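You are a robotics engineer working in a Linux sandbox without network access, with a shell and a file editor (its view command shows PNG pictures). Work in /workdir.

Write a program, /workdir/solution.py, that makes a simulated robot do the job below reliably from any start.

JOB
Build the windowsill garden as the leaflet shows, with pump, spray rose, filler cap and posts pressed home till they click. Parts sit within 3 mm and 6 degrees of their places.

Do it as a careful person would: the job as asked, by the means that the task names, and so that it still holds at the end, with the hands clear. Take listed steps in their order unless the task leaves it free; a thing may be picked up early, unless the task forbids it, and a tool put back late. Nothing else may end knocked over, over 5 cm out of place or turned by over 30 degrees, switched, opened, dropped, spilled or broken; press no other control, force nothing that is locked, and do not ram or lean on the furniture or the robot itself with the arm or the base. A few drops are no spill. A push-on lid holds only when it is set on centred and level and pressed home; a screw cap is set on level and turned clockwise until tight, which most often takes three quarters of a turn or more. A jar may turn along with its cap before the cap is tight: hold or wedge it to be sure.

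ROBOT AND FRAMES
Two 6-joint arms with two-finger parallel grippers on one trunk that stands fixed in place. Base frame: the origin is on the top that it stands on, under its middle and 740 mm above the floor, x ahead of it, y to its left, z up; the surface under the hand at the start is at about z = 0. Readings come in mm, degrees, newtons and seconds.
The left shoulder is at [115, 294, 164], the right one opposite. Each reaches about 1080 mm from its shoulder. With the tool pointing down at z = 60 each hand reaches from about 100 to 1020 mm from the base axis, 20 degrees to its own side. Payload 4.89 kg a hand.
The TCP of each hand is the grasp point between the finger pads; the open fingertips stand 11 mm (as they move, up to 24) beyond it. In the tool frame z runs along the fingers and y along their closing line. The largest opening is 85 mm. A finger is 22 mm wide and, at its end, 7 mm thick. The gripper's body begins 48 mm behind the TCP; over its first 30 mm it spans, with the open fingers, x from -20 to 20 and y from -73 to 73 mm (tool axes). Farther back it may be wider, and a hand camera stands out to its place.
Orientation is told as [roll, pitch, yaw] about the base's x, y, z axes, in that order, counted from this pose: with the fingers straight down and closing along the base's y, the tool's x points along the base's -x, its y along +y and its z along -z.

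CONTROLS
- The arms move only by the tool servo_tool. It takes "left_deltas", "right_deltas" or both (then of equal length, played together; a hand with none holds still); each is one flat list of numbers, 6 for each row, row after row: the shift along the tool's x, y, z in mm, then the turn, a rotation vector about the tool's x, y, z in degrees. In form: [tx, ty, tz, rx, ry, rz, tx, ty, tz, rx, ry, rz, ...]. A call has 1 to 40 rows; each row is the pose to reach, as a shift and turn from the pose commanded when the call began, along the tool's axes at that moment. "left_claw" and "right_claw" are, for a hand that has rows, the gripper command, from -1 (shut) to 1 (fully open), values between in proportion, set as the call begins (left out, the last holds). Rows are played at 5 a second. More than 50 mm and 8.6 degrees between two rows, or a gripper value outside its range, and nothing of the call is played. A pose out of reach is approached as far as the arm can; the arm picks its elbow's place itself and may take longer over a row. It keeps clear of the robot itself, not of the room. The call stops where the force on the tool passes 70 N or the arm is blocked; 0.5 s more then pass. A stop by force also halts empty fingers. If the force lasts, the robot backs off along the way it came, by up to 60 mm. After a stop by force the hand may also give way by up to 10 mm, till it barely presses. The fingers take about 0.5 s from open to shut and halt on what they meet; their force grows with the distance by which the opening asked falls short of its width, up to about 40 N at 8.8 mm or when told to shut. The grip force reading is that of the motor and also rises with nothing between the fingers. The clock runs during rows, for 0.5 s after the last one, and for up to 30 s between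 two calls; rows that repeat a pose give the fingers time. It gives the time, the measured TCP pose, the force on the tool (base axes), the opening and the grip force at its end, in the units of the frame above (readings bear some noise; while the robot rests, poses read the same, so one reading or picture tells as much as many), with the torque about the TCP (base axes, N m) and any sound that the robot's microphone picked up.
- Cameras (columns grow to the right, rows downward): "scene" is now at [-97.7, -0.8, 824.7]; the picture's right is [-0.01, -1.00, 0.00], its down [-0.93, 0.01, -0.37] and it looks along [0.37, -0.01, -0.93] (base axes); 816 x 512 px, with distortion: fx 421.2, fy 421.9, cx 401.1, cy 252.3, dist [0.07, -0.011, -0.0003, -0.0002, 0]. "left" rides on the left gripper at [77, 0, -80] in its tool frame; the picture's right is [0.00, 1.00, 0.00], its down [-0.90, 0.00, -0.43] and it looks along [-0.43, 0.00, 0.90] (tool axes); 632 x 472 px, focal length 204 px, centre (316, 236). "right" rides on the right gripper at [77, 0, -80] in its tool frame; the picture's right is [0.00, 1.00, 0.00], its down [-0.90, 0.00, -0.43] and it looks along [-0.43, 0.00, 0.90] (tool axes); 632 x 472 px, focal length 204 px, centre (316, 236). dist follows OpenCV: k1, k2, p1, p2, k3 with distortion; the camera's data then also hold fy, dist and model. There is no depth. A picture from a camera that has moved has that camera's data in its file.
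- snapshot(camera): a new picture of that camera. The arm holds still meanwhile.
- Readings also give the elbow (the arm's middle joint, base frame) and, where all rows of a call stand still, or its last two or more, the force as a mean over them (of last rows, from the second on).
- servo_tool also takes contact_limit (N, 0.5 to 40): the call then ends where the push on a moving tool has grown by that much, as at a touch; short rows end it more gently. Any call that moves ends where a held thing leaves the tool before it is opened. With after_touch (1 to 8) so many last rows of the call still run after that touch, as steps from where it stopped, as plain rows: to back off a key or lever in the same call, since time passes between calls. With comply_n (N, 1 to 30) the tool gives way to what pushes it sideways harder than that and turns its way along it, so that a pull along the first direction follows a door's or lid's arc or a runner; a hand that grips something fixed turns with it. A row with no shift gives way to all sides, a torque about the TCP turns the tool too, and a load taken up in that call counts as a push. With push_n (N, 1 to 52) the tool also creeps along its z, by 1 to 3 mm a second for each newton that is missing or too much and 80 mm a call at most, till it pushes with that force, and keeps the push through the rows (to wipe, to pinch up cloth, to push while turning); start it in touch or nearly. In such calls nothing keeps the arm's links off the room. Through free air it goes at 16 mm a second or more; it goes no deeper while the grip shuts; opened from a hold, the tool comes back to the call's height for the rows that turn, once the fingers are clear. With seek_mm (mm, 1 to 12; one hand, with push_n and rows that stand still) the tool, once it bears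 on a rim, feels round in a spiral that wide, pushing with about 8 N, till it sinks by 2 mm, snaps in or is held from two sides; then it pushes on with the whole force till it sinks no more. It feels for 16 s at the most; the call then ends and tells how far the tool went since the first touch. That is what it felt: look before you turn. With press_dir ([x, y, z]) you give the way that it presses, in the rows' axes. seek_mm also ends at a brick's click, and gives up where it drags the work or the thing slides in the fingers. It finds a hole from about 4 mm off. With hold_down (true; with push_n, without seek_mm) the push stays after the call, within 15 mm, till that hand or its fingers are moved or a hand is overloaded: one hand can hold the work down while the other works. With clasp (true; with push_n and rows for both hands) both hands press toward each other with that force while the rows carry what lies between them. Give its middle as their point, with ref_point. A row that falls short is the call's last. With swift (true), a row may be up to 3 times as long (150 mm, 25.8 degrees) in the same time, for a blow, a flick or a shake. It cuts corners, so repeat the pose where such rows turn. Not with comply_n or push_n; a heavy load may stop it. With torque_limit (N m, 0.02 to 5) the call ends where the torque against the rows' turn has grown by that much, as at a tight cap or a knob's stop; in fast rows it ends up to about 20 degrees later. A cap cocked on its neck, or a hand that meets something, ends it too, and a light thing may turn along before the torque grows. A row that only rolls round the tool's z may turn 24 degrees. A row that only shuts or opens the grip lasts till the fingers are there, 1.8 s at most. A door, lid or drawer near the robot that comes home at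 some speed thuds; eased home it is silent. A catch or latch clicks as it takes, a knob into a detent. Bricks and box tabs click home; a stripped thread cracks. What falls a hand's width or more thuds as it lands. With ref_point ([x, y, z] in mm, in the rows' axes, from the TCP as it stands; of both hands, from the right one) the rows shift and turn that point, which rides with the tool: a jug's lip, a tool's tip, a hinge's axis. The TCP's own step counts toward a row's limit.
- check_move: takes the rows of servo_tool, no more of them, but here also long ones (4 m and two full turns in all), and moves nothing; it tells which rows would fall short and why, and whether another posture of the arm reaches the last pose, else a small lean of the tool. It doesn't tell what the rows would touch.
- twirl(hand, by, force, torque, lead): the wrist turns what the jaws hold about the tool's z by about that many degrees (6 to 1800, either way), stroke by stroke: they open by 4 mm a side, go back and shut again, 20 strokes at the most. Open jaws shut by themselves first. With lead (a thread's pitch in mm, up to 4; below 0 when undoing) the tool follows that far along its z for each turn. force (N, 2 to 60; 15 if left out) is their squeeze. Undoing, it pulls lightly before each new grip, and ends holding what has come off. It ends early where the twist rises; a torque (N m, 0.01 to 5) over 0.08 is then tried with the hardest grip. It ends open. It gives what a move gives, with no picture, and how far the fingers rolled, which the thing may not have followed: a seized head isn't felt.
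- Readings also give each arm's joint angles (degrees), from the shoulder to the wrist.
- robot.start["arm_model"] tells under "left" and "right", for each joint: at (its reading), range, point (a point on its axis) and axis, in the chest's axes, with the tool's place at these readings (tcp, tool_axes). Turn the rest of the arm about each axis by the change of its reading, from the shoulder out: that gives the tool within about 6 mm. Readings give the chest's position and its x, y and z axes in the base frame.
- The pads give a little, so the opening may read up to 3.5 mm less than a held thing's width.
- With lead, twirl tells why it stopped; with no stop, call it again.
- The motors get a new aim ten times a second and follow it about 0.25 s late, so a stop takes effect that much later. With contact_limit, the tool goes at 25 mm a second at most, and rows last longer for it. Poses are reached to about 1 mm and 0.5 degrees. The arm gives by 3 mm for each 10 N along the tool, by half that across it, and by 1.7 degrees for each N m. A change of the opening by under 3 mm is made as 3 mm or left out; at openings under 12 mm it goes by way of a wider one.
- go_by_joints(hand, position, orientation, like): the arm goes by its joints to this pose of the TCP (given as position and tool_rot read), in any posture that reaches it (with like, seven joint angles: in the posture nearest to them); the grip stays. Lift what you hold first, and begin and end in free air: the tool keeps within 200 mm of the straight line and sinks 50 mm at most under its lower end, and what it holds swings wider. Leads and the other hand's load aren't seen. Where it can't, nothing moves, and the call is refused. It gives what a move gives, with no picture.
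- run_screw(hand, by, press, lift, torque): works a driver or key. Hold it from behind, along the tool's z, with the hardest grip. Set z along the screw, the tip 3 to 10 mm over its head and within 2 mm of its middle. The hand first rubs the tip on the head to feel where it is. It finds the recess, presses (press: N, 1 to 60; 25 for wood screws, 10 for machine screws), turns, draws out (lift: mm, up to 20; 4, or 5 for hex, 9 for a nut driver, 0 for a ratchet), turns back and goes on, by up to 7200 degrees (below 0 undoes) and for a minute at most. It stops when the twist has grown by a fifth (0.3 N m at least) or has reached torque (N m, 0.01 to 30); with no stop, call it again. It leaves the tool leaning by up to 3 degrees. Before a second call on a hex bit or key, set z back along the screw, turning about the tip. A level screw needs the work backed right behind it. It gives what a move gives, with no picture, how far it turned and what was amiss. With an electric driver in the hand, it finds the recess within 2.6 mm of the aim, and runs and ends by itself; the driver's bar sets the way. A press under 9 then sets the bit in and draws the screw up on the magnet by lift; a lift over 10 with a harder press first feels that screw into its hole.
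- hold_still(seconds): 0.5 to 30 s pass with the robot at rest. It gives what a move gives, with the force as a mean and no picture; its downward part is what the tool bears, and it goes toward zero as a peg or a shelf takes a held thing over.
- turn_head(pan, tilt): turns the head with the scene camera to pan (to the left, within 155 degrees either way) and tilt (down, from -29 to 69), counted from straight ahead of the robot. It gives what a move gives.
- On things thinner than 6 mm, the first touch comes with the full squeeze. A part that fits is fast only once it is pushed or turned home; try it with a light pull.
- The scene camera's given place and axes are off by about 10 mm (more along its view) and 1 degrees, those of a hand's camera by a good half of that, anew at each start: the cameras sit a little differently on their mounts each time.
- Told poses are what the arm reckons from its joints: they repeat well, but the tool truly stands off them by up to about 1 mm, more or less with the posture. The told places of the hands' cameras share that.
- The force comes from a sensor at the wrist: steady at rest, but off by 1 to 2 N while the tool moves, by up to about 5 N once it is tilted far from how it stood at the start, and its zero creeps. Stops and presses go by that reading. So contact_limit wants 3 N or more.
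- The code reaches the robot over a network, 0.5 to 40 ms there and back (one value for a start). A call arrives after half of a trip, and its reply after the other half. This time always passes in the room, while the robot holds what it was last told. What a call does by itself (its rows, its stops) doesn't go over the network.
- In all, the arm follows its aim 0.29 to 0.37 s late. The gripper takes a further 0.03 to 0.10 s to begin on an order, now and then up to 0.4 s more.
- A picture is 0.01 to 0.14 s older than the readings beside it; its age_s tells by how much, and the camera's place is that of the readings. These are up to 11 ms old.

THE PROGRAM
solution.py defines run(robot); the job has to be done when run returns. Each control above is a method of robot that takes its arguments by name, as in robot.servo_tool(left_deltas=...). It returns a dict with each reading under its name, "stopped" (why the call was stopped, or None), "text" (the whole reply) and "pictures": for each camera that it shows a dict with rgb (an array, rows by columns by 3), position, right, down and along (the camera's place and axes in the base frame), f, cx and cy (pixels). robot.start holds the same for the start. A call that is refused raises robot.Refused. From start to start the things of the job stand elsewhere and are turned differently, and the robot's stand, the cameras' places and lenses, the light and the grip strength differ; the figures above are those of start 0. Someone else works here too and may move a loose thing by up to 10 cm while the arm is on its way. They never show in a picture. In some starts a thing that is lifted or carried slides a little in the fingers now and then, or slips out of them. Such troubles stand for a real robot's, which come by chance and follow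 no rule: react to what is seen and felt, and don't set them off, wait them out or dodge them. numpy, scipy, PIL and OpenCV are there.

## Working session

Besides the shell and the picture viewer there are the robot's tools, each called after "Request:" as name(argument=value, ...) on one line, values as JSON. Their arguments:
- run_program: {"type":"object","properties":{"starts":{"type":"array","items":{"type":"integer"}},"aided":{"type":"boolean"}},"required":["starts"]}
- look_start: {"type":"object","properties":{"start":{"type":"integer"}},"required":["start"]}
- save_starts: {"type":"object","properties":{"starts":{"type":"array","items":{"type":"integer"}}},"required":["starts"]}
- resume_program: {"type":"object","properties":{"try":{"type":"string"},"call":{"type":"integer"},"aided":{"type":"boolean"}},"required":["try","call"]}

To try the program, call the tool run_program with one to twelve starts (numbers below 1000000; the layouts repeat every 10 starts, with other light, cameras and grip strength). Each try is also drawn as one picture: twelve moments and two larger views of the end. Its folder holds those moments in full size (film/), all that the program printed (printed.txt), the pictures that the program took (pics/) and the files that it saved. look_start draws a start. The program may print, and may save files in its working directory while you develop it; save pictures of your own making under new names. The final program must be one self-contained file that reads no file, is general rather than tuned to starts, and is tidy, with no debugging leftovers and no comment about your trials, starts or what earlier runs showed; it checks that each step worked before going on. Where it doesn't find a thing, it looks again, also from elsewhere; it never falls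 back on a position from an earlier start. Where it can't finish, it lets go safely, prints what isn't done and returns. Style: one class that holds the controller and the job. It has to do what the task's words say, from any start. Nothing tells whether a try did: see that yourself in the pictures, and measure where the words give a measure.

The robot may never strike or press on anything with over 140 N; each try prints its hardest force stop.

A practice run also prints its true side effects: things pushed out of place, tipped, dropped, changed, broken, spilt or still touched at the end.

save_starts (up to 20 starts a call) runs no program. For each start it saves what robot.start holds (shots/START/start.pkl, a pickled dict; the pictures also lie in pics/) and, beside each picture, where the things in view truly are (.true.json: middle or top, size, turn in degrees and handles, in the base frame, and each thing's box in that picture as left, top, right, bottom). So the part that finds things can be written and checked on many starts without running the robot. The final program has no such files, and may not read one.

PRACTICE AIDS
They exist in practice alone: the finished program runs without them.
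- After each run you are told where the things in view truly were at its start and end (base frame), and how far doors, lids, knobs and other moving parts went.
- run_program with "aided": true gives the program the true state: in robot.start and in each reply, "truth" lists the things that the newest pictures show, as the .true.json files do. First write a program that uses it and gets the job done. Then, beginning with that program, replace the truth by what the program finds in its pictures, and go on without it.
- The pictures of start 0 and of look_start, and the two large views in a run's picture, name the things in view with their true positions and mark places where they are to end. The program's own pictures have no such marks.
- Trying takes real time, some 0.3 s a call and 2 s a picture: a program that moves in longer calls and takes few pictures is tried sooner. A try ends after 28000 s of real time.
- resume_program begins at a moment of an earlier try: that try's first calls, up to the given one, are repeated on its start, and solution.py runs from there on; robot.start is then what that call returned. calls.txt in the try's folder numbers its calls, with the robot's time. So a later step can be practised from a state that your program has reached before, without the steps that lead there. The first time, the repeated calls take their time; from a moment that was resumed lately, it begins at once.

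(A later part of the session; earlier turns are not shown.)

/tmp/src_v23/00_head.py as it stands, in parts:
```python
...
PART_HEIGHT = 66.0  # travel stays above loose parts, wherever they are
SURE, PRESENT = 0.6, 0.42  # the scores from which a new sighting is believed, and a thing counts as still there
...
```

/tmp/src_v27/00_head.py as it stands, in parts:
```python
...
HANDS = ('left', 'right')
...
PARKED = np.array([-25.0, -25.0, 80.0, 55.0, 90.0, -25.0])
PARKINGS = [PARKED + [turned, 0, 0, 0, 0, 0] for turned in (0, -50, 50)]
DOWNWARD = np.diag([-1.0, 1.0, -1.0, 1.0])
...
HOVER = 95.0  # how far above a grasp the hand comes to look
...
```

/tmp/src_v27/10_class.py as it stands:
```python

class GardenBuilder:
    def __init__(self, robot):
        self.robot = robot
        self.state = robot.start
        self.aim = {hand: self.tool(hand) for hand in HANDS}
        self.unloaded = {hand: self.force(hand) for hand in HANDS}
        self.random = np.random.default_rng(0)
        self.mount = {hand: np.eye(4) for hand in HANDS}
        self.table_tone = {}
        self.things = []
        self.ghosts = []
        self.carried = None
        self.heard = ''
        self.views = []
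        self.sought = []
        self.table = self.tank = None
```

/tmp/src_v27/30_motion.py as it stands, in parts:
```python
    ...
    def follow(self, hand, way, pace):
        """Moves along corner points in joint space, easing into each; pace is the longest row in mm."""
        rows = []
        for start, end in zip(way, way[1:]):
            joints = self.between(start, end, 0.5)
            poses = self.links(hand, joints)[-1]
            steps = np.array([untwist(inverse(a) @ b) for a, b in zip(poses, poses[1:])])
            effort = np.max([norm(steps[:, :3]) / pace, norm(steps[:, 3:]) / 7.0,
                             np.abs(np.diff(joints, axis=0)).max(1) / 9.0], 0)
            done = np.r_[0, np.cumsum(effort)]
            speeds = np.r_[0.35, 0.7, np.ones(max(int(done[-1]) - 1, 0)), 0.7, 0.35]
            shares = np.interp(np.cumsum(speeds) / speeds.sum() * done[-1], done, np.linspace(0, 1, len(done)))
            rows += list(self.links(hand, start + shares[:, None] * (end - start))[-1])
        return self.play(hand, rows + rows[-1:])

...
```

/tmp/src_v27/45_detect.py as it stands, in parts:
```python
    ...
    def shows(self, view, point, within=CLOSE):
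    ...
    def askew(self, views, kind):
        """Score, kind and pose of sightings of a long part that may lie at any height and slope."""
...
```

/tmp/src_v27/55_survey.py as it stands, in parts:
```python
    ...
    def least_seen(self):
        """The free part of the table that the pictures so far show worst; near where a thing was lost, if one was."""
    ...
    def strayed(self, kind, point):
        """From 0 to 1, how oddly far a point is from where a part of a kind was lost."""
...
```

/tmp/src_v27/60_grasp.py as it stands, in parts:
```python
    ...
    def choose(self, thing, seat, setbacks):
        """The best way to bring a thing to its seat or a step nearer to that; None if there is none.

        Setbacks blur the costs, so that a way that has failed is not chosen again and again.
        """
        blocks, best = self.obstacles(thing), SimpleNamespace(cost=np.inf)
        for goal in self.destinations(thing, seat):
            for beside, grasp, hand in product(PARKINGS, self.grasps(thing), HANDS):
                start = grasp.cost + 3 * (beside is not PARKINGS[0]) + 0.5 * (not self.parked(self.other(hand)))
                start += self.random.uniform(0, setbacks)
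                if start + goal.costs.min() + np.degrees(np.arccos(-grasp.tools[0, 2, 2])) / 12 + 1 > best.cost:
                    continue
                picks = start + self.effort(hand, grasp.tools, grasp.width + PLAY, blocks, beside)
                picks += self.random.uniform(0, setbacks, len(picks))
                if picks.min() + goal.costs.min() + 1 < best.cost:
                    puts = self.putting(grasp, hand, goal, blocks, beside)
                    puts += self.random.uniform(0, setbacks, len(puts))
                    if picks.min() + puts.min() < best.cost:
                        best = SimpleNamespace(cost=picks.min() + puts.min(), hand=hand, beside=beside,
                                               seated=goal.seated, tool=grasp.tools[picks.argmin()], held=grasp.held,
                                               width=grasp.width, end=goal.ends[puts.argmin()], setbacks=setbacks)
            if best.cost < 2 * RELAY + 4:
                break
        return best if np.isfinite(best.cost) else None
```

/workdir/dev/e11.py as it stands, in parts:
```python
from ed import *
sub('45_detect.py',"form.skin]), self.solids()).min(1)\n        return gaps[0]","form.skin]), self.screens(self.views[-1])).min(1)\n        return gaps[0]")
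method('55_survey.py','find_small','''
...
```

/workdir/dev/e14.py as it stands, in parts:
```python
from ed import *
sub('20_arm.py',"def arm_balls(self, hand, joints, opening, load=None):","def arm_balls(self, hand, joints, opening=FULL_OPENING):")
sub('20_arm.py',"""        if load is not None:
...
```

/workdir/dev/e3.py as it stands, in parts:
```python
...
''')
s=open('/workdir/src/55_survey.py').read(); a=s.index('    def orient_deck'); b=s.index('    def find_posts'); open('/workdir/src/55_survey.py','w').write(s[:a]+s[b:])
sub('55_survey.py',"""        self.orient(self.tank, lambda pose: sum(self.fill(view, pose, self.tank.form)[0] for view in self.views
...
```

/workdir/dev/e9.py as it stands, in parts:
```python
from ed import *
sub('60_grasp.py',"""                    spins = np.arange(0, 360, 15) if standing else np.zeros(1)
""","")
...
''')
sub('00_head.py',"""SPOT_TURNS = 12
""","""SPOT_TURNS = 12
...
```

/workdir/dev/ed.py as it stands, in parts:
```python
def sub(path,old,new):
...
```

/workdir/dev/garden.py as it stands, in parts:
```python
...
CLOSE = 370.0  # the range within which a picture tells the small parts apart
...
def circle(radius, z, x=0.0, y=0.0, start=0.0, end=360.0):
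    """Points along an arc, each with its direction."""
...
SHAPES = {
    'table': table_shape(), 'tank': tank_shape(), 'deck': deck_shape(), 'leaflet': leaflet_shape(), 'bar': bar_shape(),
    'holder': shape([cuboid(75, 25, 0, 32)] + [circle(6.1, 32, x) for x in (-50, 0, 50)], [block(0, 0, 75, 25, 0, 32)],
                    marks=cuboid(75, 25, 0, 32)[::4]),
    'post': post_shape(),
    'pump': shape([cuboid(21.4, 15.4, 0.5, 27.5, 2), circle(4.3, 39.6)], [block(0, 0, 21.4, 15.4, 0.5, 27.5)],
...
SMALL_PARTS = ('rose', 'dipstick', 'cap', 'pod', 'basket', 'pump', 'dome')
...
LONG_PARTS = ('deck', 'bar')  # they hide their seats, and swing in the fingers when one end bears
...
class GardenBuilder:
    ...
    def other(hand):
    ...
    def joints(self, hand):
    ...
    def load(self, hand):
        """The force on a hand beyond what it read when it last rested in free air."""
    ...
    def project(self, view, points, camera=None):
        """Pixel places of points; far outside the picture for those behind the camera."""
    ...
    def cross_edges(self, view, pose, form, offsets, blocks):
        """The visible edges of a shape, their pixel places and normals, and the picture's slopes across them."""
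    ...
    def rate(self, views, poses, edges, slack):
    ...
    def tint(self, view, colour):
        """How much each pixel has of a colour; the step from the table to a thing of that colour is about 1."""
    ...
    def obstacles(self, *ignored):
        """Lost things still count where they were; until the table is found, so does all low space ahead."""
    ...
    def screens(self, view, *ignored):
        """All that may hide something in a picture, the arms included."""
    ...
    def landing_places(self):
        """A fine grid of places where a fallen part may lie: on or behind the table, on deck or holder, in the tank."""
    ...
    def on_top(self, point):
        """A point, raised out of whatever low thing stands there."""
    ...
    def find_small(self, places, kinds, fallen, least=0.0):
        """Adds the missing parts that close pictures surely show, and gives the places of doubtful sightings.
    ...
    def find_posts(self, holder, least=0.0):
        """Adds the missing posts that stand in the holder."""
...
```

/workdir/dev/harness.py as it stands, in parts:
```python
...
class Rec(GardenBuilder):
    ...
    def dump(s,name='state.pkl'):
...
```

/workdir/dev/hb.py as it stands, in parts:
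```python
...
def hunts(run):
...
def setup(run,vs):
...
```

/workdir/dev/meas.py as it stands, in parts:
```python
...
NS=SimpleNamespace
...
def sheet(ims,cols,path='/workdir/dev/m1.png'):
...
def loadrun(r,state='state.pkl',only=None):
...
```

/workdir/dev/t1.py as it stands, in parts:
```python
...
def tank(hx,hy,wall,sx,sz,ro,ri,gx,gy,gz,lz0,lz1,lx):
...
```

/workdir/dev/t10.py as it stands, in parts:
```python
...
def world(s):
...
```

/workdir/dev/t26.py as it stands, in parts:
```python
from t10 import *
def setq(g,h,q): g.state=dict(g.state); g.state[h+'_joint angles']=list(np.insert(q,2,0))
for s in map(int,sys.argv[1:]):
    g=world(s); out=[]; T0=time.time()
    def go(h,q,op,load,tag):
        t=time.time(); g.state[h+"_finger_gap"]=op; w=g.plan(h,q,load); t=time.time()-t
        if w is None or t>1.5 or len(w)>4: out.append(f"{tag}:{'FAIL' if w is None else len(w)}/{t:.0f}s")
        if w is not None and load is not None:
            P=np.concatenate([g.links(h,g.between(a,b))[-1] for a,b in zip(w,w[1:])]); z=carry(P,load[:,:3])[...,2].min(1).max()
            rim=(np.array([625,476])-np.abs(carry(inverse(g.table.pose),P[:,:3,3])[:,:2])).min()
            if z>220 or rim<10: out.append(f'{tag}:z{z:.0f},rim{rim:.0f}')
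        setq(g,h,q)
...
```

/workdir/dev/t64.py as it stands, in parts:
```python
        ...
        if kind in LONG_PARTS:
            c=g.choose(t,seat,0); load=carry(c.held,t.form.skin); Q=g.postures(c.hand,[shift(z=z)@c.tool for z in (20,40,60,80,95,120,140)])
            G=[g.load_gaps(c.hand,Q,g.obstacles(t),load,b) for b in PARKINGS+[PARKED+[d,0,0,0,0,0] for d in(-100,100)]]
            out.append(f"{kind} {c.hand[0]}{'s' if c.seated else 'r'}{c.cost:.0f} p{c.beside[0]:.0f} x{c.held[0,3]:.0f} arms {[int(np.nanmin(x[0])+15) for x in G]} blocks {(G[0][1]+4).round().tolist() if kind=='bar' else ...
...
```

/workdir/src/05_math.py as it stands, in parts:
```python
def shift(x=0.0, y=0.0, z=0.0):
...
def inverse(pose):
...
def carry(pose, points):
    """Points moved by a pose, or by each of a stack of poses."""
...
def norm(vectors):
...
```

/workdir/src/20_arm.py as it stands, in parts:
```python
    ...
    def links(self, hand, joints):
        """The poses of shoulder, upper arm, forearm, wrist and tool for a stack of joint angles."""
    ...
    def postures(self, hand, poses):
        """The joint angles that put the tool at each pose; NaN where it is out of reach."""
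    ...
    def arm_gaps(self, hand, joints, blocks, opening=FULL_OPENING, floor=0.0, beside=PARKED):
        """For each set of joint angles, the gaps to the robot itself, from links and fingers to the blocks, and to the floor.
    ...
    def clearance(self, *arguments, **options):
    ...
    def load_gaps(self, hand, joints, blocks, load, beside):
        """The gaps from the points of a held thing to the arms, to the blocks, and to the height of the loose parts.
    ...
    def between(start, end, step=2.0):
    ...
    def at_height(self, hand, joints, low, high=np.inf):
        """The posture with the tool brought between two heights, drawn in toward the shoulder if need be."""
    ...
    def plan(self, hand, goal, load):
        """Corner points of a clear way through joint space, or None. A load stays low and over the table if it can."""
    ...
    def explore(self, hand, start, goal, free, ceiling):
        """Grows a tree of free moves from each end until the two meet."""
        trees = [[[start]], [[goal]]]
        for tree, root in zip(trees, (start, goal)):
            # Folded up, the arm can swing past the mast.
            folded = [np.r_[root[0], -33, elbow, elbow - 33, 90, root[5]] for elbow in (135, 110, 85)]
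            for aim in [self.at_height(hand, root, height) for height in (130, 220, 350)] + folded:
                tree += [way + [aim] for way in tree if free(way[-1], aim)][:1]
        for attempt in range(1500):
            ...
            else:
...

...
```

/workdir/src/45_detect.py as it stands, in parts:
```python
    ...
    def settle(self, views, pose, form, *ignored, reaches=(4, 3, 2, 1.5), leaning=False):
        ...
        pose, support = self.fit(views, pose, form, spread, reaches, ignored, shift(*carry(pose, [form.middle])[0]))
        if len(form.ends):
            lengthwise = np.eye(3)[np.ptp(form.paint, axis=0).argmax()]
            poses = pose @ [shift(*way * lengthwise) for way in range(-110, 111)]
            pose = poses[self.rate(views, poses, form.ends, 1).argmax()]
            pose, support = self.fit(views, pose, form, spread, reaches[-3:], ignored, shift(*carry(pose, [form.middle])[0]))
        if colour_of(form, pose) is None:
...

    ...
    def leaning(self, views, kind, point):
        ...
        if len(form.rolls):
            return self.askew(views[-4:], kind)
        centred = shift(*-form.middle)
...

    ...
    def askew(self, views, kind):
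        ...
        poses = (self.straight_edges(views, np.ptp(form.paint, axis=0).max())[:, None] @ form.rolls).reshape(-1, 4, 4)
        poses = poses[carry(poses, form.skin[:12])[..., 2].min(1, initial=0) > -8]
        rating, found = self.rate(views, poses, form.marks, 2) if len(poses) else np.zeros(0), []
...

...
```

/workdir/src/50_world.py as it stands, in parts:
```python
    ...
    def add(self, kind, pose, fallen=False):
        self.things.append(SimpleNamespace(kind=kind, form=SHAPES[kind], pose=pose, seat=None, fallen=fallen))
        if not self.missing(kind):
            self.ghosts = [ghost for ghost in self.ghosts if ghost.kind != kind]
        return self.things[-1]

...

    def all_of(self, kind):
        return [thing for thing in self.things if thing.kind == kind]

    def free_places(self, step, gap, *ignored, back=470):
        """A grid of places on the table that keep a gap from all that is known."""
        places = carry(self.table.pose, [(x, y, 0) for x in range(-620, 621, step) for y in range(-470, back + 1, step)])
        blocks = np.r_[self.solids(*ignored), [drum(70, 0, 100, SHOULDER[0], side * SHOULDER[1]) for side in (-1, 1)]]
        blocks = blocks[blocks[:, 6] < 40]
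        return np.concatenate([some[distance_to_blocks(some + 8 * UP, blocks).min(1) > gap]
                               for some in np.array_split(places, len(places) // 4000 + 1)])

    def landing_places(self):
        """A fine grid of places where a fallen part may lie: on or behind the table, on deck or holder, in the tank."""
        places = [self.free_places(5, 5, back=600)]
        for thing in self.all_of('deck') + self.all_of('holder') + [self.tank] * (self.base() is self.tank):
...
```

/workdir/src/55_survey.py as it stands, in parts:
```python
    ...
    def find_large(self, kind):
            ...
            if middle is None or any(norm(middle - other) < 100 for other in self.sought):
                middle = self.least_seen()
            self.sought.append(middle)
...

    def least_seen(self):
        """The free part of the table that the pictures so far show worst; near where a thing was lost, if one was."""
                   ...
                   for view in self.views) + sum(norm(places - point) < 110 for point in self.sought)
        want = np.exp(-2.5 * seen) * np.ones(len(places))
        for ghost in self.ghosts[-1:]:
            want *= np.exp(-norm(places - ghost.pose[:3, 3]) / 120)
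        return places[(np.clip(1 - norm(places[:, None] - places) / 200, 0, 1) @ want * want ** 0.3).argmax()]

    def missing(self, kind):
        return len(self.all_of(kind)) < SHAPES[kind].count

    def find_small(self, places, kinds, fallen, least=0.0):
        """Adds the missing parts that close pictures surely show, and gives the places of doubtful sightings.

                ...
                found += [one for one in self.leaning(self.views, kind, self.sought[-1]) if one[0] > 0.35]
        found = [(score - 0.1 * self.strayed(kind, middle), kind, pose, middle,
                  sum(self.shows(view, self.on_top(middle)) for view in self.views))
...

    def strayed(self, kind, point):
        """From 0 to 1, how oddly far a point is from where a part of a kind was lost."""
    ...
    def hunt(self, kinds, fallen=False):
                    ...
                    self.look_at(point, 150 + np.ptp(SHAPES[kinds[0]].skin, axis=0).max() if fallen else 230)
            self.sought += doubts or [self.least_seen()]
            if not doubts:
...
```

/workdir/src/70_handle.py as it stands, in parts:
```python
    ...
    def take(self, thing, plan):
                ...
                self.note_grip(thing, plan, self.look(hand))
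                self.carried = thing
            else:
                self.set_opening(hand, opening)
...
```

```bash
cd /workdir/dev; export OMP_NUM_THREADS=1; ls ../runs/020_start38 ../runs/020_start38/pics | tail -12; ls ../runs/024_start68/pics | grep -E "^75|^76"; cat t53.py
```

```text
977_right.json
977_right.png
981_right.json
981_right.png
985_right.json
985_right.png
989_right.json
989_right.png
995_right.json
995_right.png
998_right.json
998_right.png
752_right.json
752_right.png
755_right.json
755_right.png
759_right.json
759_right.png
765_left.json
765_left.png
768_left.json
768_left.png
from meas import *
# usage: scale cols run:call[,call..] ...  -> upper 2/3 of pictures
sc=float(sys.argv[1]); cols=int(sys.argv[2]); ims=[]
for a in sys.argv[3:]:
    run,cs=a.split(':'); g,V=loadrun(run,only=lambda v:False); want=[min(V,key=lambda v:abs(v.call-int(c))).index for c in cs.split(',')]
    g,V=loadrun(run,only=lambda v:v.index in want)
    for k in want:
        v=V[k]; im=((v.rgb[:340,:,::-1]/255.)**0.8*255).astype(np.uint8)[::-1,::-1]; im=cv2.resize(im,None,fx=sc,fy=sc,interpolation=cv2.INTER_AREA)
        cv2.putText(im,f'{run[-2:]}:{v.call} v{k}',(5,20),0,0.55,(0,255,255),2); ims.append(im)
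sheet(ims,cols)
```

```bash
cd /workdir/dev; export OMP_NUM_THREADS=1; python3 t53.py 1.0 2 020_start38:925,933 027_start95:823,831
```

```text
(no output)
```

View /workdir/dev/m1.png

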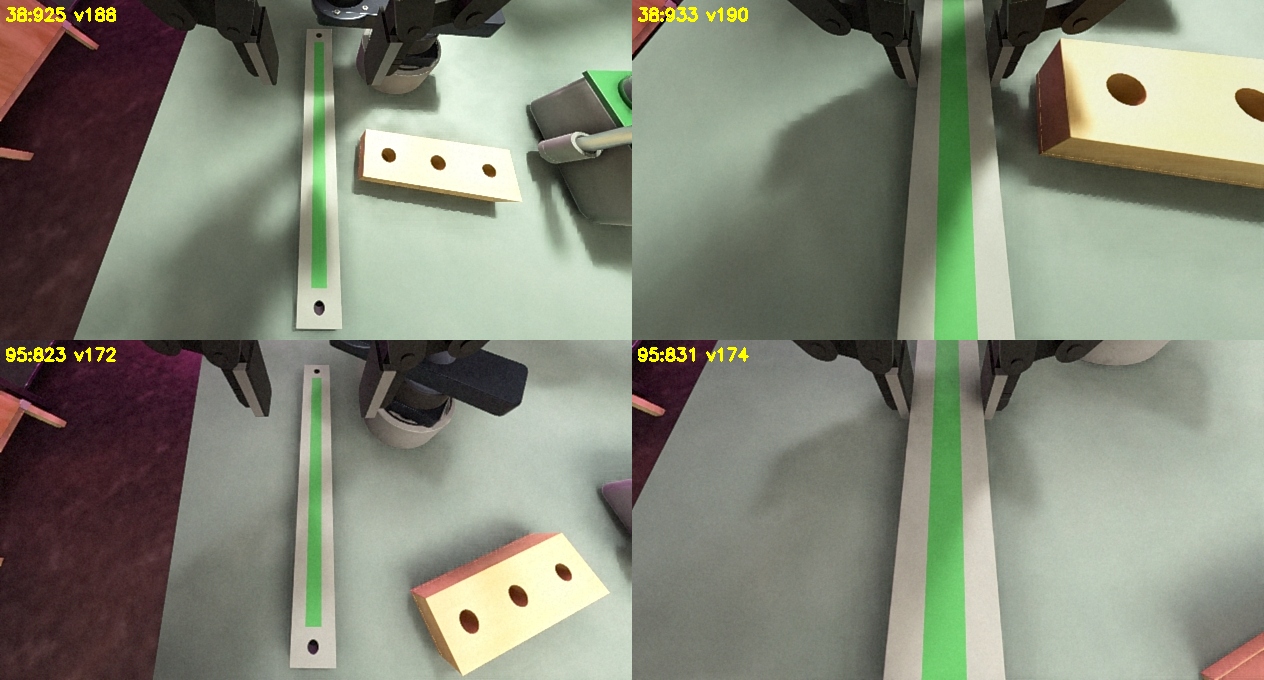

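```bash
cd /workdir/dev; export OMP_NUM_THREADS=1; cat > e15.py <<'E'
from ed import *
sub('00_head.py',"for turned in (0, -50, 50)]","for turned in (0, -50, 50, -100)]")
sub('60_grasp.py',"""                picks += self.random.uniform(0, setbacks, len(picks))
""","""                picks += self.random.uniform(0, setbacks, len(picks))
                if thing.kind in LONG_PARTS and np.isfinite(picks).all():
                    lifted = self.postures(hand, shift(z=HOVER) @ grasp.tools)
                    picks -= self.load_gaps(hand, lifted, blocks, carry(grasp.held, thing.form.skin), beside)[0].clip(max=0) / 3
""")
E
python3 e15.py; ./build.sh; sed -i 's/(20,40,60,80,95,120,140)/(20,40,60,80,95)/; s/PARKINGS+\[PARKED+\[d,0,0,0,0,0\] for d in(-100,100)\]/PARKINGS/' t64.py; python3 t64.py; cat > t66.py <<'E'
from t10 import *
for s in range(10):
    g=world(s); print(s,[[int(g.clearance(h,b,g.obstacles())[0]) for b in PARKINGS] for h in HANDS])
E
python3 t66.py
```

```text
1991 dev/garden.py
0 deck rs3 p-25 x0 arms [153, 153, 153, 153] blocks 66 bar rs6 p-25 x-0 arms [83, 83, 83, 83] blocks [28.0, 16.0, 11.0, 11.0, 11.0]
1 deck rs3 p-25 x0 arms [212, 212, 212, 212] blocks 65 bar ls8 p-125 x0 arms [-2, 62, -1, 99] blocks [28.0, 29.0, 40.0, 56.0, 69.0]
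2 deck rs3 p-25 x0 arms [255, 255, 255, 255] blocks 23 bar rr15 p-25 x-35 arms [35, 35, 35, 35] blocks [19.0, 18.0, 0.0, -1.0, -1.0]
3 deck rs3 p-25 x-0 arms [266, 266, 266, 266] blocks 40 bar ls6 p-125 x-0 arms [-8, 22, 22, 22] blocks [38.0, 40.0, 42.0, 42.0, 42.0]
4 deck rs3 p-25 x-0 arms [243, 243, 243, 243] blocks 34 bar lr24 p-125 x-31 arms [-8, -6, 1, 28] blocks [65.0, 66.0, 71.0, 81.0, 91.0]
5 deck rs2 p-25 x0 arms [255, 255, 255, 255] blocks 31 bar rs5 p-25 x0 arms [78, 78, 78, 78] blocks [24.0, 4.0, -16.0, -19.0, -5.0]
6 deck rs3 p-25 x0 arms [212, 212, 212, 212] blocks 35 bar rs8 p-25 x0 arms [84, 84, 84, 84] blocks [62.0, 57.0, 57.0, 57.0, 57.0]
7 deck rs3 p-25 x0 arms [271, 271, 271, 271] blocks 35 bar rr12 p-25 x35 arms [43, 150, 90, 169] blocks [33.0, 31.0, 30.0, 30.0, 30.0]
8 deck ls4 p-25 x0 arms [67, 0, 73, 32] blocks 28 bar rs10 p-25 x-0 arms [112, 112, 112, 112] blocks [24.0, 4.0, -16.0, -20.0, -5.0]
9 deck rs3 p-25 x-0 arms [143, 143, 143, 143] blocks 29 bar rs3 p-25 x0 arms [126, 126, 126, 126] blocks [33.0, 33.0, 43.0, 50.0, 51.0]
0 [[46, 58, 78, 78], [78, 78, 78, 78]]
1 [[78, 78, 78, 78], [43, 67, 78, 61]]
2 [[64, 60, 78, 74], [51, 78, 59, 78]]
3 [[78, 78, 78, 78], [78, 78, 78, 66]]
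4 [[67, 47, 78, 78], [52, 78, 62, 78]]
5 [[78, 64, 78, 78], [28, 78, 78, 78]]
6 [[68, 69, 78, 78], [59, 78, 78, 38]]
7 [[78, 78, 78, 78], [58, 78, 78, 78]]
8 [[78, 78, 78, 78], [61, 78, 65, 44]]
9 [[78, 78, 78, 78], [61, 78, 71, 78]]
```

```bash
cd /workdir/dev; export OMP_NUM_THREADS=1; python3 - <<'E'
s=open('t26.py').read()
s=s.replace("            if z>220 or rim<10","""            Q=np.concatenate([g.between(a,b,0.4) for a,b in zip(w,w[1:])]); LG=g.load_gaps(h,Q,g.obstacles(),load,g.joints(g.other(h))).min(1)
            if tag[:3] in('bar','dec') or LG[:3].min()<3: out.append(f'{tag}:{LG.round().astype(int).tolist()}')
            if z>220 or rim<10""")
open('t26.py','w').write(s)
E
(python3 t26.py 0 1 2 3 4 > o1 2>&1 & python3 t26.py 5 6 7 8 9 > o2 2>&1; wait); cat o1 o2
```

```text
0 deck-carry:[122, 48, 19, 35] pod-carry:5/0s dome-carry:[149, 3, 3, 29] bar-carry:4/2s bar-carry:[32, 7, 7, 29] bar-carry:z243,rim162 23s
1 deck-carry:[172, 44, 14, 35] bar-carry:[49, 33, 17, 29] bar-carry:z283,rim229 43s
2 deck-carry:[138, 19, 19, 35] bar-carry:7/2s bar-carry:[23, -5, -5, 19] bar-carry:[58, 34, 16, 29] bar-carry:z237,rim324 24s
3 deck-carry:[164, 34, 19, 30] bar-carry:[9, 38, 17, 29] bar-carry:z277,rim205 33s
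4 deck-carry:[108, 42, 17, 35] dome-carry:FAIL/23s bar-carry:5/1s bar-carry:[14, 23, 14, 19] bar-carry:[136, 30, 14, 29] bar-carry:z237,rim241 48s
5 deck-carry:[173, 41, 18, 35] bar-carry:5/1s bar-carry:[57, -9, -19, 22] bar-carry:z238,rim122 25s
6 deck-carry:[85, 33, 19, 35] dome-carry:5/0s dome-carry:[77, -9, -15, 28] bar-carry:5/0s bar-carry:[13, 29, 13, 29] bar-carry:z240,rim116 29s
7 deck-carry:[235, 50, 19, 35] bar-carry:[73, 26, 26, 14] bar-carry:[228, 35, 13, 29] bar-carry:z237,rim324 40s
8 deck-carry:[35, 24, 18, 35] dome-carry:5/0s bar-carry:5/6s bar-carry:[56, -9, -24, 29] bar-carry:z237,rim95 38s
9 deck-carry:[96, 43, 13, 35] bar-carry:[112, 35, 16, 29] bar-carry:z237,rim230 43s
```

```bash
cd /workdir/dev; export OMP_NUM_THREADS=1; python3 - <<'E'
s=open('t26.py').read()
s=s.replace("        setq(g,h,q)\n    for h","""        if load is not None and os.environ.get('V') and (w is None or LG[1]<0):
            E=np.array([g.joints(h),q]); b=g.joints(g.other(h)); print(tag,h,g.links(h,E)[-1][:,:3,3].round(),E.round(),np.r_[g.arm_gaps(h,E,g.obstacles(),op,PART_HEIGHT,b),g.load_gaps(h,E,g.obstacles(),load,b)].T.round(),sep='\\n')
            pickle.dump(dict(h=h,q=q,op=op,load=load,state=g.state,things=[(t.kind,t.pose,t is g.carried) for t in g.things]),open(f'/tmp/case{s}{tag[:3]}.pkl','wb'))
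        setq(g,h,q)\n    for h""").replace("from t10 import *","from t10 import *\nimport os")
open('t26.py','w').write(s)
E
(V=1 python3 t26.py 4 > o1 2>&1 & V=1 python3 t26.py 6 > o2 2>&1; wait); cat o1 o2
```

```text
dome-carry
left
[[ -46. -316.  137.]
 [ 264.   -4.  185.]]
[[ 88.  32.  86. 132.  89.  -2.]
 [ 49.  -6. 126. 134.  92.   7.]]
[[ 22.  62. 115.  49.  40.  93.  84.  29.]
 [ 81. 128.  61.  96. 252.  25.  15.  77.]]
4 deck-carry:[108, 42, 17, 35] dome-carry:FAIL/24s bar-carry:5/1s bar-carry:[14, 23, 14, 19] bar-carry:[136, 30, 14, 29] bar-carry:z237,rim241 52s
dome-carry
right
[[-75. -65. 137.]
 [195.   3. 185.]]
[[ 90. -17. 142. 140.  90.   0.]
 [ 48. -11. 128. 127.  79. -49.]]
[[ 79.  25.   9.  49. 256.  -9. -15.  29.]
 [ 81. 139.  55.  95. 173.  25.  14.  77.]]
6 deck-carry:[85, 33, 19, 35] dome-carry:5/0s dome-carry:[77, -9, -15, 28] bar-carry:5/0s bar-carry:[13, 29, 13, 29] bar-carry:z240,rim116 29s
```

```bash
cd /workdir/dev; export OMP_NUM_THREADS=1; cat > t67.py <<'E'
from t10 import *
s,k=int(sys.argv[1]),sys.argv[2]; g=world(s); c=pickle.load(open(f'/tmp/case{s}{k}.pkl','rb')); g.state=c['state']; h=c['h']
for t,(kind,p,car) in zip(g.things,c['things']):
    t.pose=p
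    if car: g.carried=t
b=g.joints(g.other(h)); print(b); B=g.obstacles()
def G(Q): return np.r_[g.arm_gaps(h,Q,B,c['op'],PART_HEIGHT,b),g.load_gaps(h,Q,B,c['load'],b)]
for H in (-1e9,170,220,280,350,430,520):
    w=[g.joints(h),g.at_height(h,g.joints(h),H),g.at_height(h,c['q'],H),c['q']]
    print(H,[G(g.between(p,q,1.0)).min(1).round().astype(int).tolist() for p,q in zip(w,w[1:])][:2])
for i in range(4):
    t=time.time(); w=g.plan(h,c['q'],c['load']); print(round(time.time()-t),None if w is None else g.links(h,w)[-1][:,:3,3].round().tolist(),flush=True)
E
python3 t67.py 4 dom
```

```text
[-75. -25.  80.  55.  90. -25.]
-1000000000.0 [[22, 62, 115, 49, 40, 93, 84, 29], [-19, 49, 30, 49, 26, 19, 15, 29]]
170 [[14, 62, 115, 49, 38, 93, 84, 29], [-24, 51, 32, 82, 26, 19, 15, 62]]
220 [[-23, 62, 115, 49, 37, 93, 84, 29], [-65, 56, 55, 89, 28, 31, 24, 112]]
280 [[-52, 62, 115, 49, 34, 93, 84, 29], [-109, 64, 110, 90, 15, 85, 73, 172]]
350 [[-69, 62, 115, 49, 30, 93, 84, 29], [-123, 69, 155, 90, -15, 154, 142, 242]]
430 [[-87, 62, 115, 49, 25, 93, 84, 29], [-128, 76, 165, 89, -43, 234, 223, 322]]
520 [[-117, 62, 115, 49, 13, 93, 84, 29], [-86, 75, 176, 85, -73, 256, 254, 412]]
18 [[-46.0, -316.0, 137.0], [-23.0, -168.0, 128.0], [138.0, 97.0, 229.0], [264.0, -4.0, 185.0]]
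10 [[-46.0, -316.0, 137.0], [26.0, -197.0, 146.0], [55.0, 24.0, 222.0], [264.0, -4.0, 185.0]]
13 [[-46.0, -316.0, 137.0], [-60.0, -292.0, 159.0], [-81.0, -106.0, 135.0], [212.0, 31.0, 267.0], [264.0, -4.0, 185.0]]
4 [[-46.0, -316.0, 137.0], [78.0, -223.0, 159.0], [-47.0, -154.0, 172.0], [113.0, -63.0, 219.0], [264.0, -4.0, 185.0]]
```

```bash
cd /workdir/dev; export OMP_NUM_THREADS=1; grep -n "ghost" ../src/*.py | cut -c1-170; cat t60.py; cat hb.py
```

```text
../src/10_class.py:12:        self.ghosts = []
../src/50_world.py:27:                              + [self.blocks_of(ghost.kind, ghost.pose) for ghost in self.ghosts])
../src/50_world.py:41:            self.ghosts = [ghost for ghost in self.ghosts if ghost.kind != kind]
../src/50_world.py:46:        self.ghosts = [ghost for ghost in self.ghosts if ghost is not thing] + [thing]
../src/55_survey.py:70:            if len(form.rolls) and any(ghost.kind == kind for ghost in self.ghosts):
../src/55_survey.py:88:        for ghost in self.ghosts[-1:]:
../src/55_survey.py:89:            want *= np.exp(-norm(places - ghost.pose[:3, 3]) / 120)
../src/55_survey.py:124:        return min((np.clip((norm((ghost.pose[:3, 3] - point)[:2]) - 100) / 300, 0, 1)
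../src/55_survey.py:125:                    for ghost in self.ghosts if ghost.kind == kind), default=0)
../src/55_survey.py:136:            doubts += [carry(ghost.pose, [ghost.form.middle])[0] for ghost in self.ghosts[::-1] if ghost.kind in kinds]
../src/55_survey.py:176:        for ghost in self.ghosts:
../src/55_survey.py:177:            for _ in range(2 * (ghost.kind == kind and kind not in SMALL_PARTS)):
../src/55_survey.py:178:                self.look_at(self.on_top(carry(ghost.pose, [ghost.form.middle])[0]), 300)
../src/70_handle.py:27:        if self.ghosts:
from hb import *
run=sys.argv[1]; kind=sys.argv[2]; f=SHAPES[kind]; ims=[]
for a in sys.argv[3:]:
    g,views=setup(run,list(map(int,a.split(',')))); t=time.time()
    S=sorted([(s,q) for s,k,q in g.askew(views,kind)],key=lambda o:-o[0])
    print(a,*[f"{s:.2f}{carry(inverse(g.tank.pose)@q,[f.middle])[0].round().astype(int)}t{tilt_of(q):.0f}w{len(g.witnesses(views,q,f))}" for s,q in S[:4]],f'{time.time()-t:.0f}s')
    if S:
        th=g.add(kind,S[0][1],True); g.orient(th); W=g.witnesses(views,th.pose,f,th) or views; ims.append(draw(g,W[0],[(th.pose,f)],size=(260,260),pad=10))
        O=g.options(kind,g.tank.pose@shift(153,0,24),0); import harness; print('  ',carry(inverse(g.tank.pose)@th.pose,[[0,0,0],[0,0,164]]).round(),[(harness.short(p),t.kind) for p,t in O])
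sheet(ims,len(ims))
"""hunt bench: groups of views of each seek"""
from meas import *
import re,time
def hunts(run):
    L=open(run_dir(run)+'/log.txt').read().split('\n'); out=[]; vs=[]; fall=None
    for l in L:
        m=re.search(r'look_at .*-> v(\d+)',l)
        if m: vs.append(int(m.group(1)))
        m=re.search(r' lose <(\w+) \[([^]]*)\]',l)
        if m: fall=np.array(m.group(2).split(),float)
        if ' take <' in l or 'STEP' in l or 'seek_garden' in l: vs=[]
        m=re.search(r' seek (\w+) ->',l)
        if m: out.append((m.group(1),vs,fall)); vs=[]
    return out
def setup(run,vs):
    g,V=loadrun(run,sorted(glob.glob(run_dir(run)+'/state*.pkl'))[0].split('/')[-1],only=lambda v:v.index in vs); views=[V[k] for k in vs]
    g.things=[NS(kind=k,form=SHAPES[k],pose=p,seat=None,fallen=False) for k,p in views[0].things]; g.tank=g.all_of('tank')[0]; g.table=g.all_of('table')[0]
    for t in g.things:
        l=inverse(g.tank.pose)@t.pose
        if t.kind=='tank' or any(n==t.kind and norm(l[:3,3]-P)<6 for n,_,P in STEPS): t.seat=l
    g.views=views; return g,views
def true_of(g,views,kind):
    f=SHAPES[kind]
    T=[(np.array(t['centre']),t['tilt']) for v in views for t in v.truth or [] if t['name'].split()[-1]==kind and all(norm((t['centre']-carry(d.pose,[f.middle])[0])[:2])>12 for d in g.all_of(kind))]
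    return T[-1] if T else (None,None)
RUNS='021_start42 021_start43 021_start45 021_start47 024_start60 024_start62 024_start64 024_start68'.split()
if __name__=='__main__':
  for run in RUNS:
    last=None
    for kind,vs,fall in hunts(run):
        if kind not in sys.argv[1:] or len(vs)<3: continue
        g,views=setup(run,vs[:6]); c,tilt=true_of(g,views,kind)
        if c is None or last is not None and norm(c-last)<3: continue
        last=c; f=SHAPES[kind]; views=views[:4]; P=g.landing_places(); t0=time.time()
        r=np.max([g.hints(views,f,s,P) for s in f.stances],0); near=norm((P-c)[:,:2])<15; rt=r[near].max(initial=-1); rank=0; rr=r.copy()
        while rr.max()>rt and rank<30: rr[norm(P-P[rr.argmax()])<30]=-2; rank+=1
        S=g.sightings(views,kind,P,f.stances[:2 if kind=='dome' else None]); ok=lambda q:norm((carry(q,[f.middle])[0]-c)[:2])<15
        print(run[-2:],kind,f'v{vs[0]}+{len(vs)}',c,f't{tilt} d{norm((c-fall)[:2]):.0f} shows{sum(g.shows(v,g.on_top(c)) for v in views)} hint {rt:.2f}/{r.max():.2f} rank{rank}',
          'true',*[f'{s:.2f}t{tilt_of(q):.0f}' for s,k,q in S if ok(q) and k==kind][:2],'false',*[f'{s:.2f}' for s,k,q in S if not ok(q) and k==kind],flush=True)
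```

```bash
cd /workdir/dev; export OMP_NUM_THREADS=1; cat > e16.py <<'E'
from ed import *
sub('50_world.py',"for ghost in self.ghosts])\n\n    def screens","for ghost in self.lost()])\n\n    def screens")
sub('50_world.py',"""        if not self.missing(kind):
            self.ghosts = [ghost for ghost in self.ghosts if ghost.kind != kind]
""","")
sub('50_world.py',"""    def all_of(self, kind):
        return [thing for thing in self.things if thing.kind == kind]
""","""    def all_of(self, kind):
        return [thing for thing in self.things if thing.kind == kind]

    def missing(self, kind):
        return len(self.all_of(kind)) < SHAPES[kind].count

    def lost(self, kinds=SHAPES):
        \"\"\"The missing things at each place where they were believed to be since they were last held, the latest first.\"\"\"
        return [ghost for ghost in self.ghosts[::-1] if ghost.kind in kinds and self.missing(ghost.kind)]

    def stray(self, kinds, points):
        \"\"\"How far points are from the nearest place where a thing of these kinds was lost; zero if none was.\"\"\"
        return np.min([norm((ghost.pose[:3, 3] - points)[..., :2]) for ghost in self.lost(kinds)] or [0], 0)
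""")
sub('55_survey.py',"""    def missing(self, kind):
        return len(self.all_of(kind)) < SHAPES[kind].count

""","")
sub('55_survey.py',"if len(form.rolls) and any(ghost.kind == kind for ghost in self.ghosts):","if len(form.rolls) and self.lost([kind]):")
sub('55_survey.py',"middle = self.least_seen()","middle = self.least_seen([kind])")
sub('55_survey.py',"[self.least_seen()]","[self.least_seen(kinds)]")
sub('55_survey.py',"def least_seen(self):","def least_seen(self, kinds):")
sub('55_survey.py',"""np.exp(-2.5 * seen) * np.ones(len(places))
        for ghost in self.ghosts[-1:]:
            want *= np.exp(-norm(places - ghost.pose[:3, 3]) / 120)
""","""np.exp(-2.5 * seen - self.stray(kinds, places) / 120) * np.ones(len(places))
""")
sub('55_survey.py',"score - 0.1 * self.strayed(kind, middle), kind,","score - np.clip(self.stray([kind], middle) - 100, 0, 300) / 3000, kind,")
s=open('/workdir/src/55_survey.py').read(); a=s.index("    def strayed"); b=s.index("    def hunt"); open('/workdir/src/55_survey.py','w').write(s[:a]+s[b:])
sub('55_survey.py',"for ghost in self.ghosts[::-1] if ghost.kind in kinds]","for ghost in self.lost(kinds)]")
sub('55_survey.py',"""        for ghost in self.ghosts:
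            for _ in range(2 * (ghost.kind == kind and kind not in SMALL_PARTS)):
""","""        for ghost in self.lost([kind])[:1]:
            for _ in range(2 * (kind not in SMALL_PARTS)):
""")
sub('70_handle.py',"        if self.ghosts:\n","        if self.lost():\n")
sub('70_handle.py',"                self.carried = thing\n","                self.carried, self.ghosts = thing, self.lost()[::-1]\n")
sub('45_detect.py',"""        if len(form.ends):
            lengthwise = np.eye(3)[np.ptp(form.paint, axis=0).argmax()]
            poses = pose @ [shift(*way * lengthwise) for way in range(-110, 111)]
            pose = poses[self.rate(views, poses, form.ends, 1).argmax()]
""","""        lengthwise, ways = np.eye(3)[np.ptp(form.paint, axis=0).argmax()], np.arange(-110, 111)
        if len(form.ends) and (leaning or abs(pose[2, :3] @ lengthwise) < 0.99):
            poses = pose @ [shift(*way * lengthwise) for way in ways]
            sunk = np.maximum(-3 - carry(poses, form.skin)[..., 2].min(1), 0)
            pose = poses[(self.rate(views, poses, form.ends, 1) - sunk / 20 - np.abs(ways) / 3000).argmax()]
""")
sub('45_detect.py',"return self.askew(views[-4:], kind)","return self.askew([view for view in views if self.shows(view, point, 1.3 * CLOSE)][-4:], kind)")
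sub('45_detect.py',"poses = poses[carry(poses, form.skin[:12])[..., 2].min(1, initial=0) > -8]",
 "poses = poses[(carry(poses, form.skin[:12])[..., 2].min(1, initial=0) > -8) & (self.stray([kind], poses[:, :3, 3]) < 400)]")
sub('10_class.py',"        self.random =","        self.trail = {hand: [] for hand in HANDS}\n        self.random =")
sub('30_motion.py',"        rows = []\n        for start, end in zip(way, way[1:]):","        rows, self.trail[hand] = [], way[-2::-1]\n        for start, end in zip(way, way[1:]):")
sub('20_arm.py',"for height in (130, 220, 350)] + folded:","for height in (130, 220, 350)] + folded + self.trail[hand]:")
sub('20_arm.py','"""Grows a tree of free moves from each end until the two meet."""','"""Grows a tree of free moves from each end until the two meet; the way the arm came is tried first."""')
E
python3 e16.py; ./build.sh; sed -i 's/g.views=views; return g,views/g.views=views; g.ghosts=[]; return g,views/' hb.py; for r in 021_start42 021_start43 021_start45 021_start47 024_start60 024_start62 024_start63 024_start64 024_start68 025_start7{0,1,3,4,6,7} 027_start94; do python3 - $r <<'E'
import sys
from hb import *
H=[(k,v) for k,v,f in hunts(sys.argv[1]) if k in('post','bar','deck')]
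print(sys.argv[1],*[f"{k}:{v[0] if v else ''}+{len(v)}" for k,v in H])
E
done
```

```text
1992 dev/garden.py
021_start42 post:434+10 post:450+6
021_start43
021_start45 deck:54+3
021_start47
024_start60 post:99+9 bar:125+10 bar:135+10 bar:145+10
024_start62 post:96+4 post:109+4 post:127+6 post:134+18 post:152+18 bar:173+2 bar:239+2
024_start63 post:89+2 post:100+18 post:118+5 bar:133+2
024_start64 post:137+2 post:148+18 post:166+18 post:184+7 bar:196+2 bar:202+10 bar:212+10
024_start68 post:105+18 post:129+18 post:147+18 post:165+18 bar:187+10 bar:197+10 bar:207+10
025_start70 post:142+2
025_start71 post:130+5 post:136+3
025_start73
025_start74 post:95+2
025_start76 post:89+2 post:94+18
025_start77 post:85+2
027_start94 post:204+2 post:207+17 post:225+18 post:243+18 post:261+18 post:279+2
```

```bash
cd /workdir/dev; export OMP_NUM_THREADS=1; cat > t68.py <<'E'
"""replay of post hunts"""
from hb import *
for a in sys.argv[1:]:
    run,v0=a.split(':'); kind,vs,fall=[h for h in hunts(run) if h[1] and h[1][0]==int(v0)][0]
    g,views=setup(run,vs[:7]); g.ghosts=[NS(kind=kind,form=SHAPES[kind],pose=shift(*fall))]; out=[]; t=time.time()
    g.views=views[:2]; g.find_posts(g.all_of('holder')[0],SURE-0.08); n=2
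    g.sought=[g.on_top(carry(shift(*fall),[SHAPES[kind].middle])[0])]
    while g.missing(kind) and n<=len(views):
        g.views=views[:n]; d=g.find_small(g.landing_places(),[kind],True); out.append(f'{n}:'+str([carry(inverse(g.tank.pose),[x])[0].round().astype(int).tolist() for x in d])); n+=1
    p=g.things[-1]
    print(a,'fall',carry(inverse(g.tank.pose),[fall])[0].round(),*out,'MISSING' if g.missing(kind) else carry(inverse(g.tank.pose)@p.pose,[[0,0,0],[0,0,164]]).round().tolist(),round(time.time()-t),flush=True)
E
(python3 t68.py 027_start94:204 024_start60:99 024_start62:96 025_start70:142 025_start74:95 > o1 2>&1 & python3 t68.py 025_start71:130 024_start63:100 024_start64:148 024_start68:105 025_start76:89 > o2 2>&1; wait); cat o1 o2
```

```text
027_start94:204 fall [153.  -1.   0.] 2:[[-95, -5, 147]] MISSING 2
024_start60:99 fall [-227.    7.    0.] 2:[[-255, 12, 106]] 3:[[-255, 12, 106]] 4:[] [[-255.0, 12.0, 32.0], [-255.0, 12.0, 196.0]] 11
024_start62:96 fall [-166.  -11.    0.] 2:[[-241, 71, 7]] 3:[[-238, 72, 7]] 4:[] [[-301.0, 32.0, 7.0], [-162.0, 120.0, 7.0]] 13
025_start70:142 fall [234.   2.   0.] [[276.0, -19.0, 6.0], [276.0, -19.0, 170.0]] 0
025_start74:95 fall [-273.  -17.   -0.] [[-272.0, -17.0, 6.0], [-272.0, -17.0, 170.0]] 0
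025_start71:130 fall [-152.    0.    1.] 2:[[-177, 1, 75]] 3:[[-177, 0, 75]] 4:[[-178, -1, 75]] 5:[] [[-178.0, -0.0, 1.0], [-178.0, -0.0, 165.0]] 14
024_start63:100 fall [183.  -7.   0.] 2:[[273, -12, 106]] 3:[[273, -12, 106]] 4:[[273, -12, 106]] 5:[] [[273.0, -12.0, 32.0], [273.0, -12.0, 196.0]] 15
024_start64:148 fall [187.   2.   0.] 2:[[632, -130, 74]] 3:[[311, -106, 7]] 4:[[-252, 18, 74]] 5:[[313, -109, 7]] 6:[[-252, 18, 74]] 7:[[-252, 18, 74]] MISSING 28
024_start68:105 fall [  6. -47.  -0.] 2:[[162, -4, 74]] 3:[[162, -4, 74]] 4:[[112, 6, 95]] 5:[[113, 19, 95]] 6:[[111, 19, 97]] 7:[[-468, 13, 74]] MISSING 37
025_start76:89 fall [-324.  -23.   43.] [[-325.0, -23.0, 6.0], [-325.0, -23.0, 170.0]] 0
```

```bash
cd /workdir/dev; export OMP_NUM_THREADS=1; cat > e17.py <<'E'
from ed import *
sub('45_detect.py',"""        lengthwise, ways = np.eye(3)[np.ptp(form.paint, axis=0).argmax()], np.arange(-110, 111)
        if len(form.ends) and (leaning or abs(pose[2, :3] @ lengthwise) < 0.99):
""","""        if len(form.ends):
            lengthwise, ways = np.eye(3)[np.ptp(form.paint, axis=0).argmax()], np.arange(-110, 111)
""")
E
python3 e17.py; ./build.sh; sed -i 's/g,views=setup(run,vs\[:7\])/vs=vs+[215,208,209]*(vs[0]==204); g,views=setup(run,vs[:7])/' t68.py
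(python3 t68.py 027_start94:204 024_start60:99 024_start62:96 025_start70:142 025_start74:95 > o1 2>&1 & python3 t68.py 025_start71:130 024_start63:100 024_start64:148 024_start68:105 025_start76:89 > o2 2>&1; wait); cat o1 o2; python3 t53.py 0.66 3 027_start94:$(python3 -c "
from meas import *
g,V=loadrun('027_start94',only=lambda v:False); print(*[V[k].call for k in(204,205,215)],sep=',')") 024_start64:$(python3 -c "
from meas import *
g,V=loadrun('024_start64',only=lambda v:False); print(*[V[k].call for k in(148,149,150)],sep=',')") 024_start68:$(python3 -c "
from meas import *
g,V=loadrun('024_start68',only=lambda v:False); print(*[V[k].call for k in(105,106,107)],sep=',')")
```

```text
1992 dev/garden.py
027_start94:204 fall [153.  -1.   0.] 2:[[-112, -4, 172]] 3:[[479, 190, 177]] 4:[[445, -73, 72]] 5:[[654, 128, 7]] MISSING 12
024_start60:99 fall [-227.    7.    0.] 2:[[-255, 12, 106]] 3:[[-255, 12, 106]] 4:[] [[-255.0, 12.0, 32.0], [-255.0, 12.0, 196.0]] 12
024_start62:96 fall [-166.  -11.    0.] 2:[[-241, 71, 7]] 3:[[-238, 72, 7]] 4:[] [[-301.0, 32.0, 7.0], [-162.0, 120.0, 7.0]] 14
025_start70:142 fall [234.   2.   0.] [[276.0, -19.0, 6.0], [276.0, -19.0, 170.0]] 0
025_start74:95 fall [-273.  -17.   -0.] [[-272.0, -17.0, 6.0], [-272.0, -17.0, 170.0]] 0
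025_start71:130 fall [-152.    0.    1.] 2:[[-177, 0, 77]] 3:[[-177, 0, 78]] 4:[[-177, 0, 78]] 5:[] [[-178.0, -0.0, 4.0], [-178.0, -0.0, 168.0]] 15
024_start63:100 fall [183.  -7.   0.] 2:[[272, -12, 108]] 3:[[272, -12, 108]] 4:[[272, -12, 108]] 5:[] [[272.0, -12.0, 35.0], [272.0, -12.0, 199.0]] 16
024_start64:148 fall [187.   2.   0.] 2:[[628, -130, 104]] 3:[[-123, 60, 191]] 4:[[309, -108, 7]] 5:[[313, -109, 7]] 6:[[305, -111, 7]] 7:[[305, -111, 7]] MISSING 28
024_start68:105 fall [  6. -47.  -0.] 2:[[162, -4, 77]] 3:[[162, -4, 77]] 4:[[112, 6, 95]] 5:[[113, 19, 95]] 6:[[111, 19, 97]] 7:[[111, 16, 96]] MISSING 39
025_start76:89 fall [-324.  -23.   43.] [[-325.0, -23.0, 7.0], [-325.0, -23.0, 171.0]] 0
```

View /workdir/dev/m1.png

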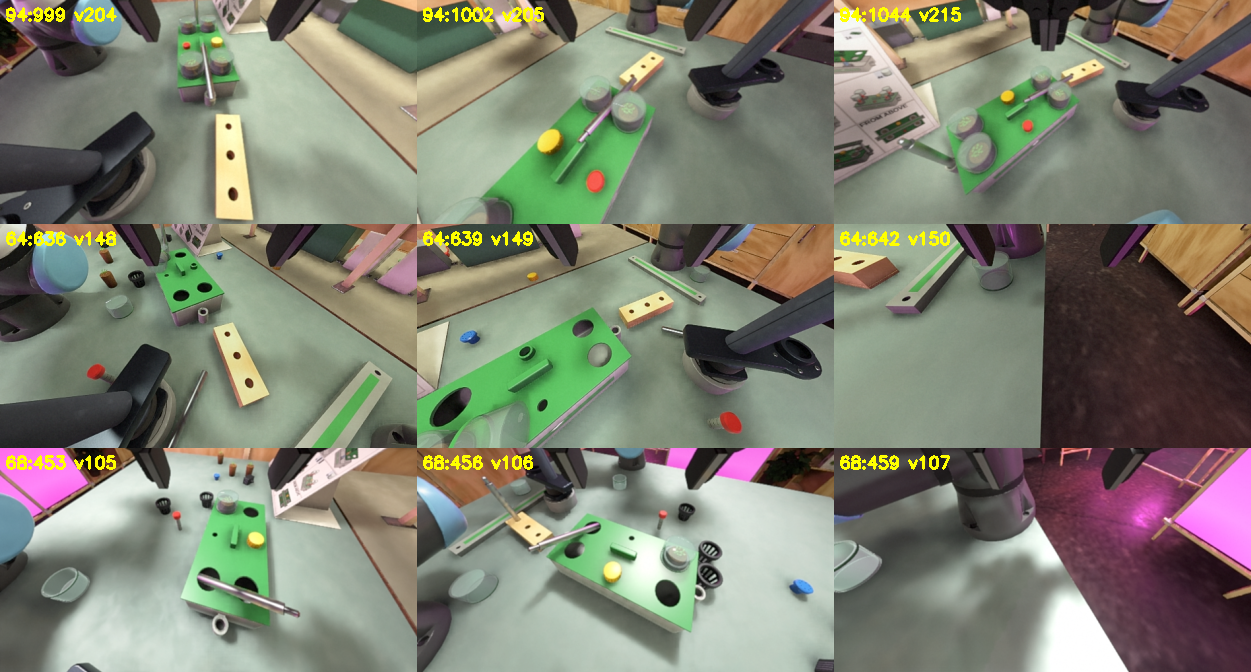

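```bash
cd /workdir/dev; export OMP_NUM_THREADS=1; cat > t69.py <<'E'
from hb import *
g,views=setup('027_start94',[204,205,215]); P=np.load('post94.npy'); f=SHAPES['post']; ims=[]; rows=[[],[],[]]
for v in views:
    px=g.project(v,carry(P,f.skin)); c=px.mean(0).astype(int); r=int(np.ptp(px,axis=0).max()/2+12)
    def crop(im): return cv2.resize(cv2.getRectSubPix(im,(2*r,2*r),tuple(map(float,c))),(400,400),interpolation=cv2.INTER_CUBIC)
    a=crop(v.rgb[...,::-1].copy()); t=crop(np.uint8(np.dstack([g.tint(v,'metal')]*3).clip(0,1)*255))
    e,p,ac,sl=g.cross_edges(v,P,f,np.arange(-3,3.1,.5),g.screens(v))
    for q in p: cv2.circle(t,tuple(((q-c+r)*200/r).astype(int)),1,(0,0,255),-1)
    rows[0].append(a); rows[1].append(t)
sheet(rows[0]+rows[1],3)
E
python3 t69.py
```

```text
(no output)
```

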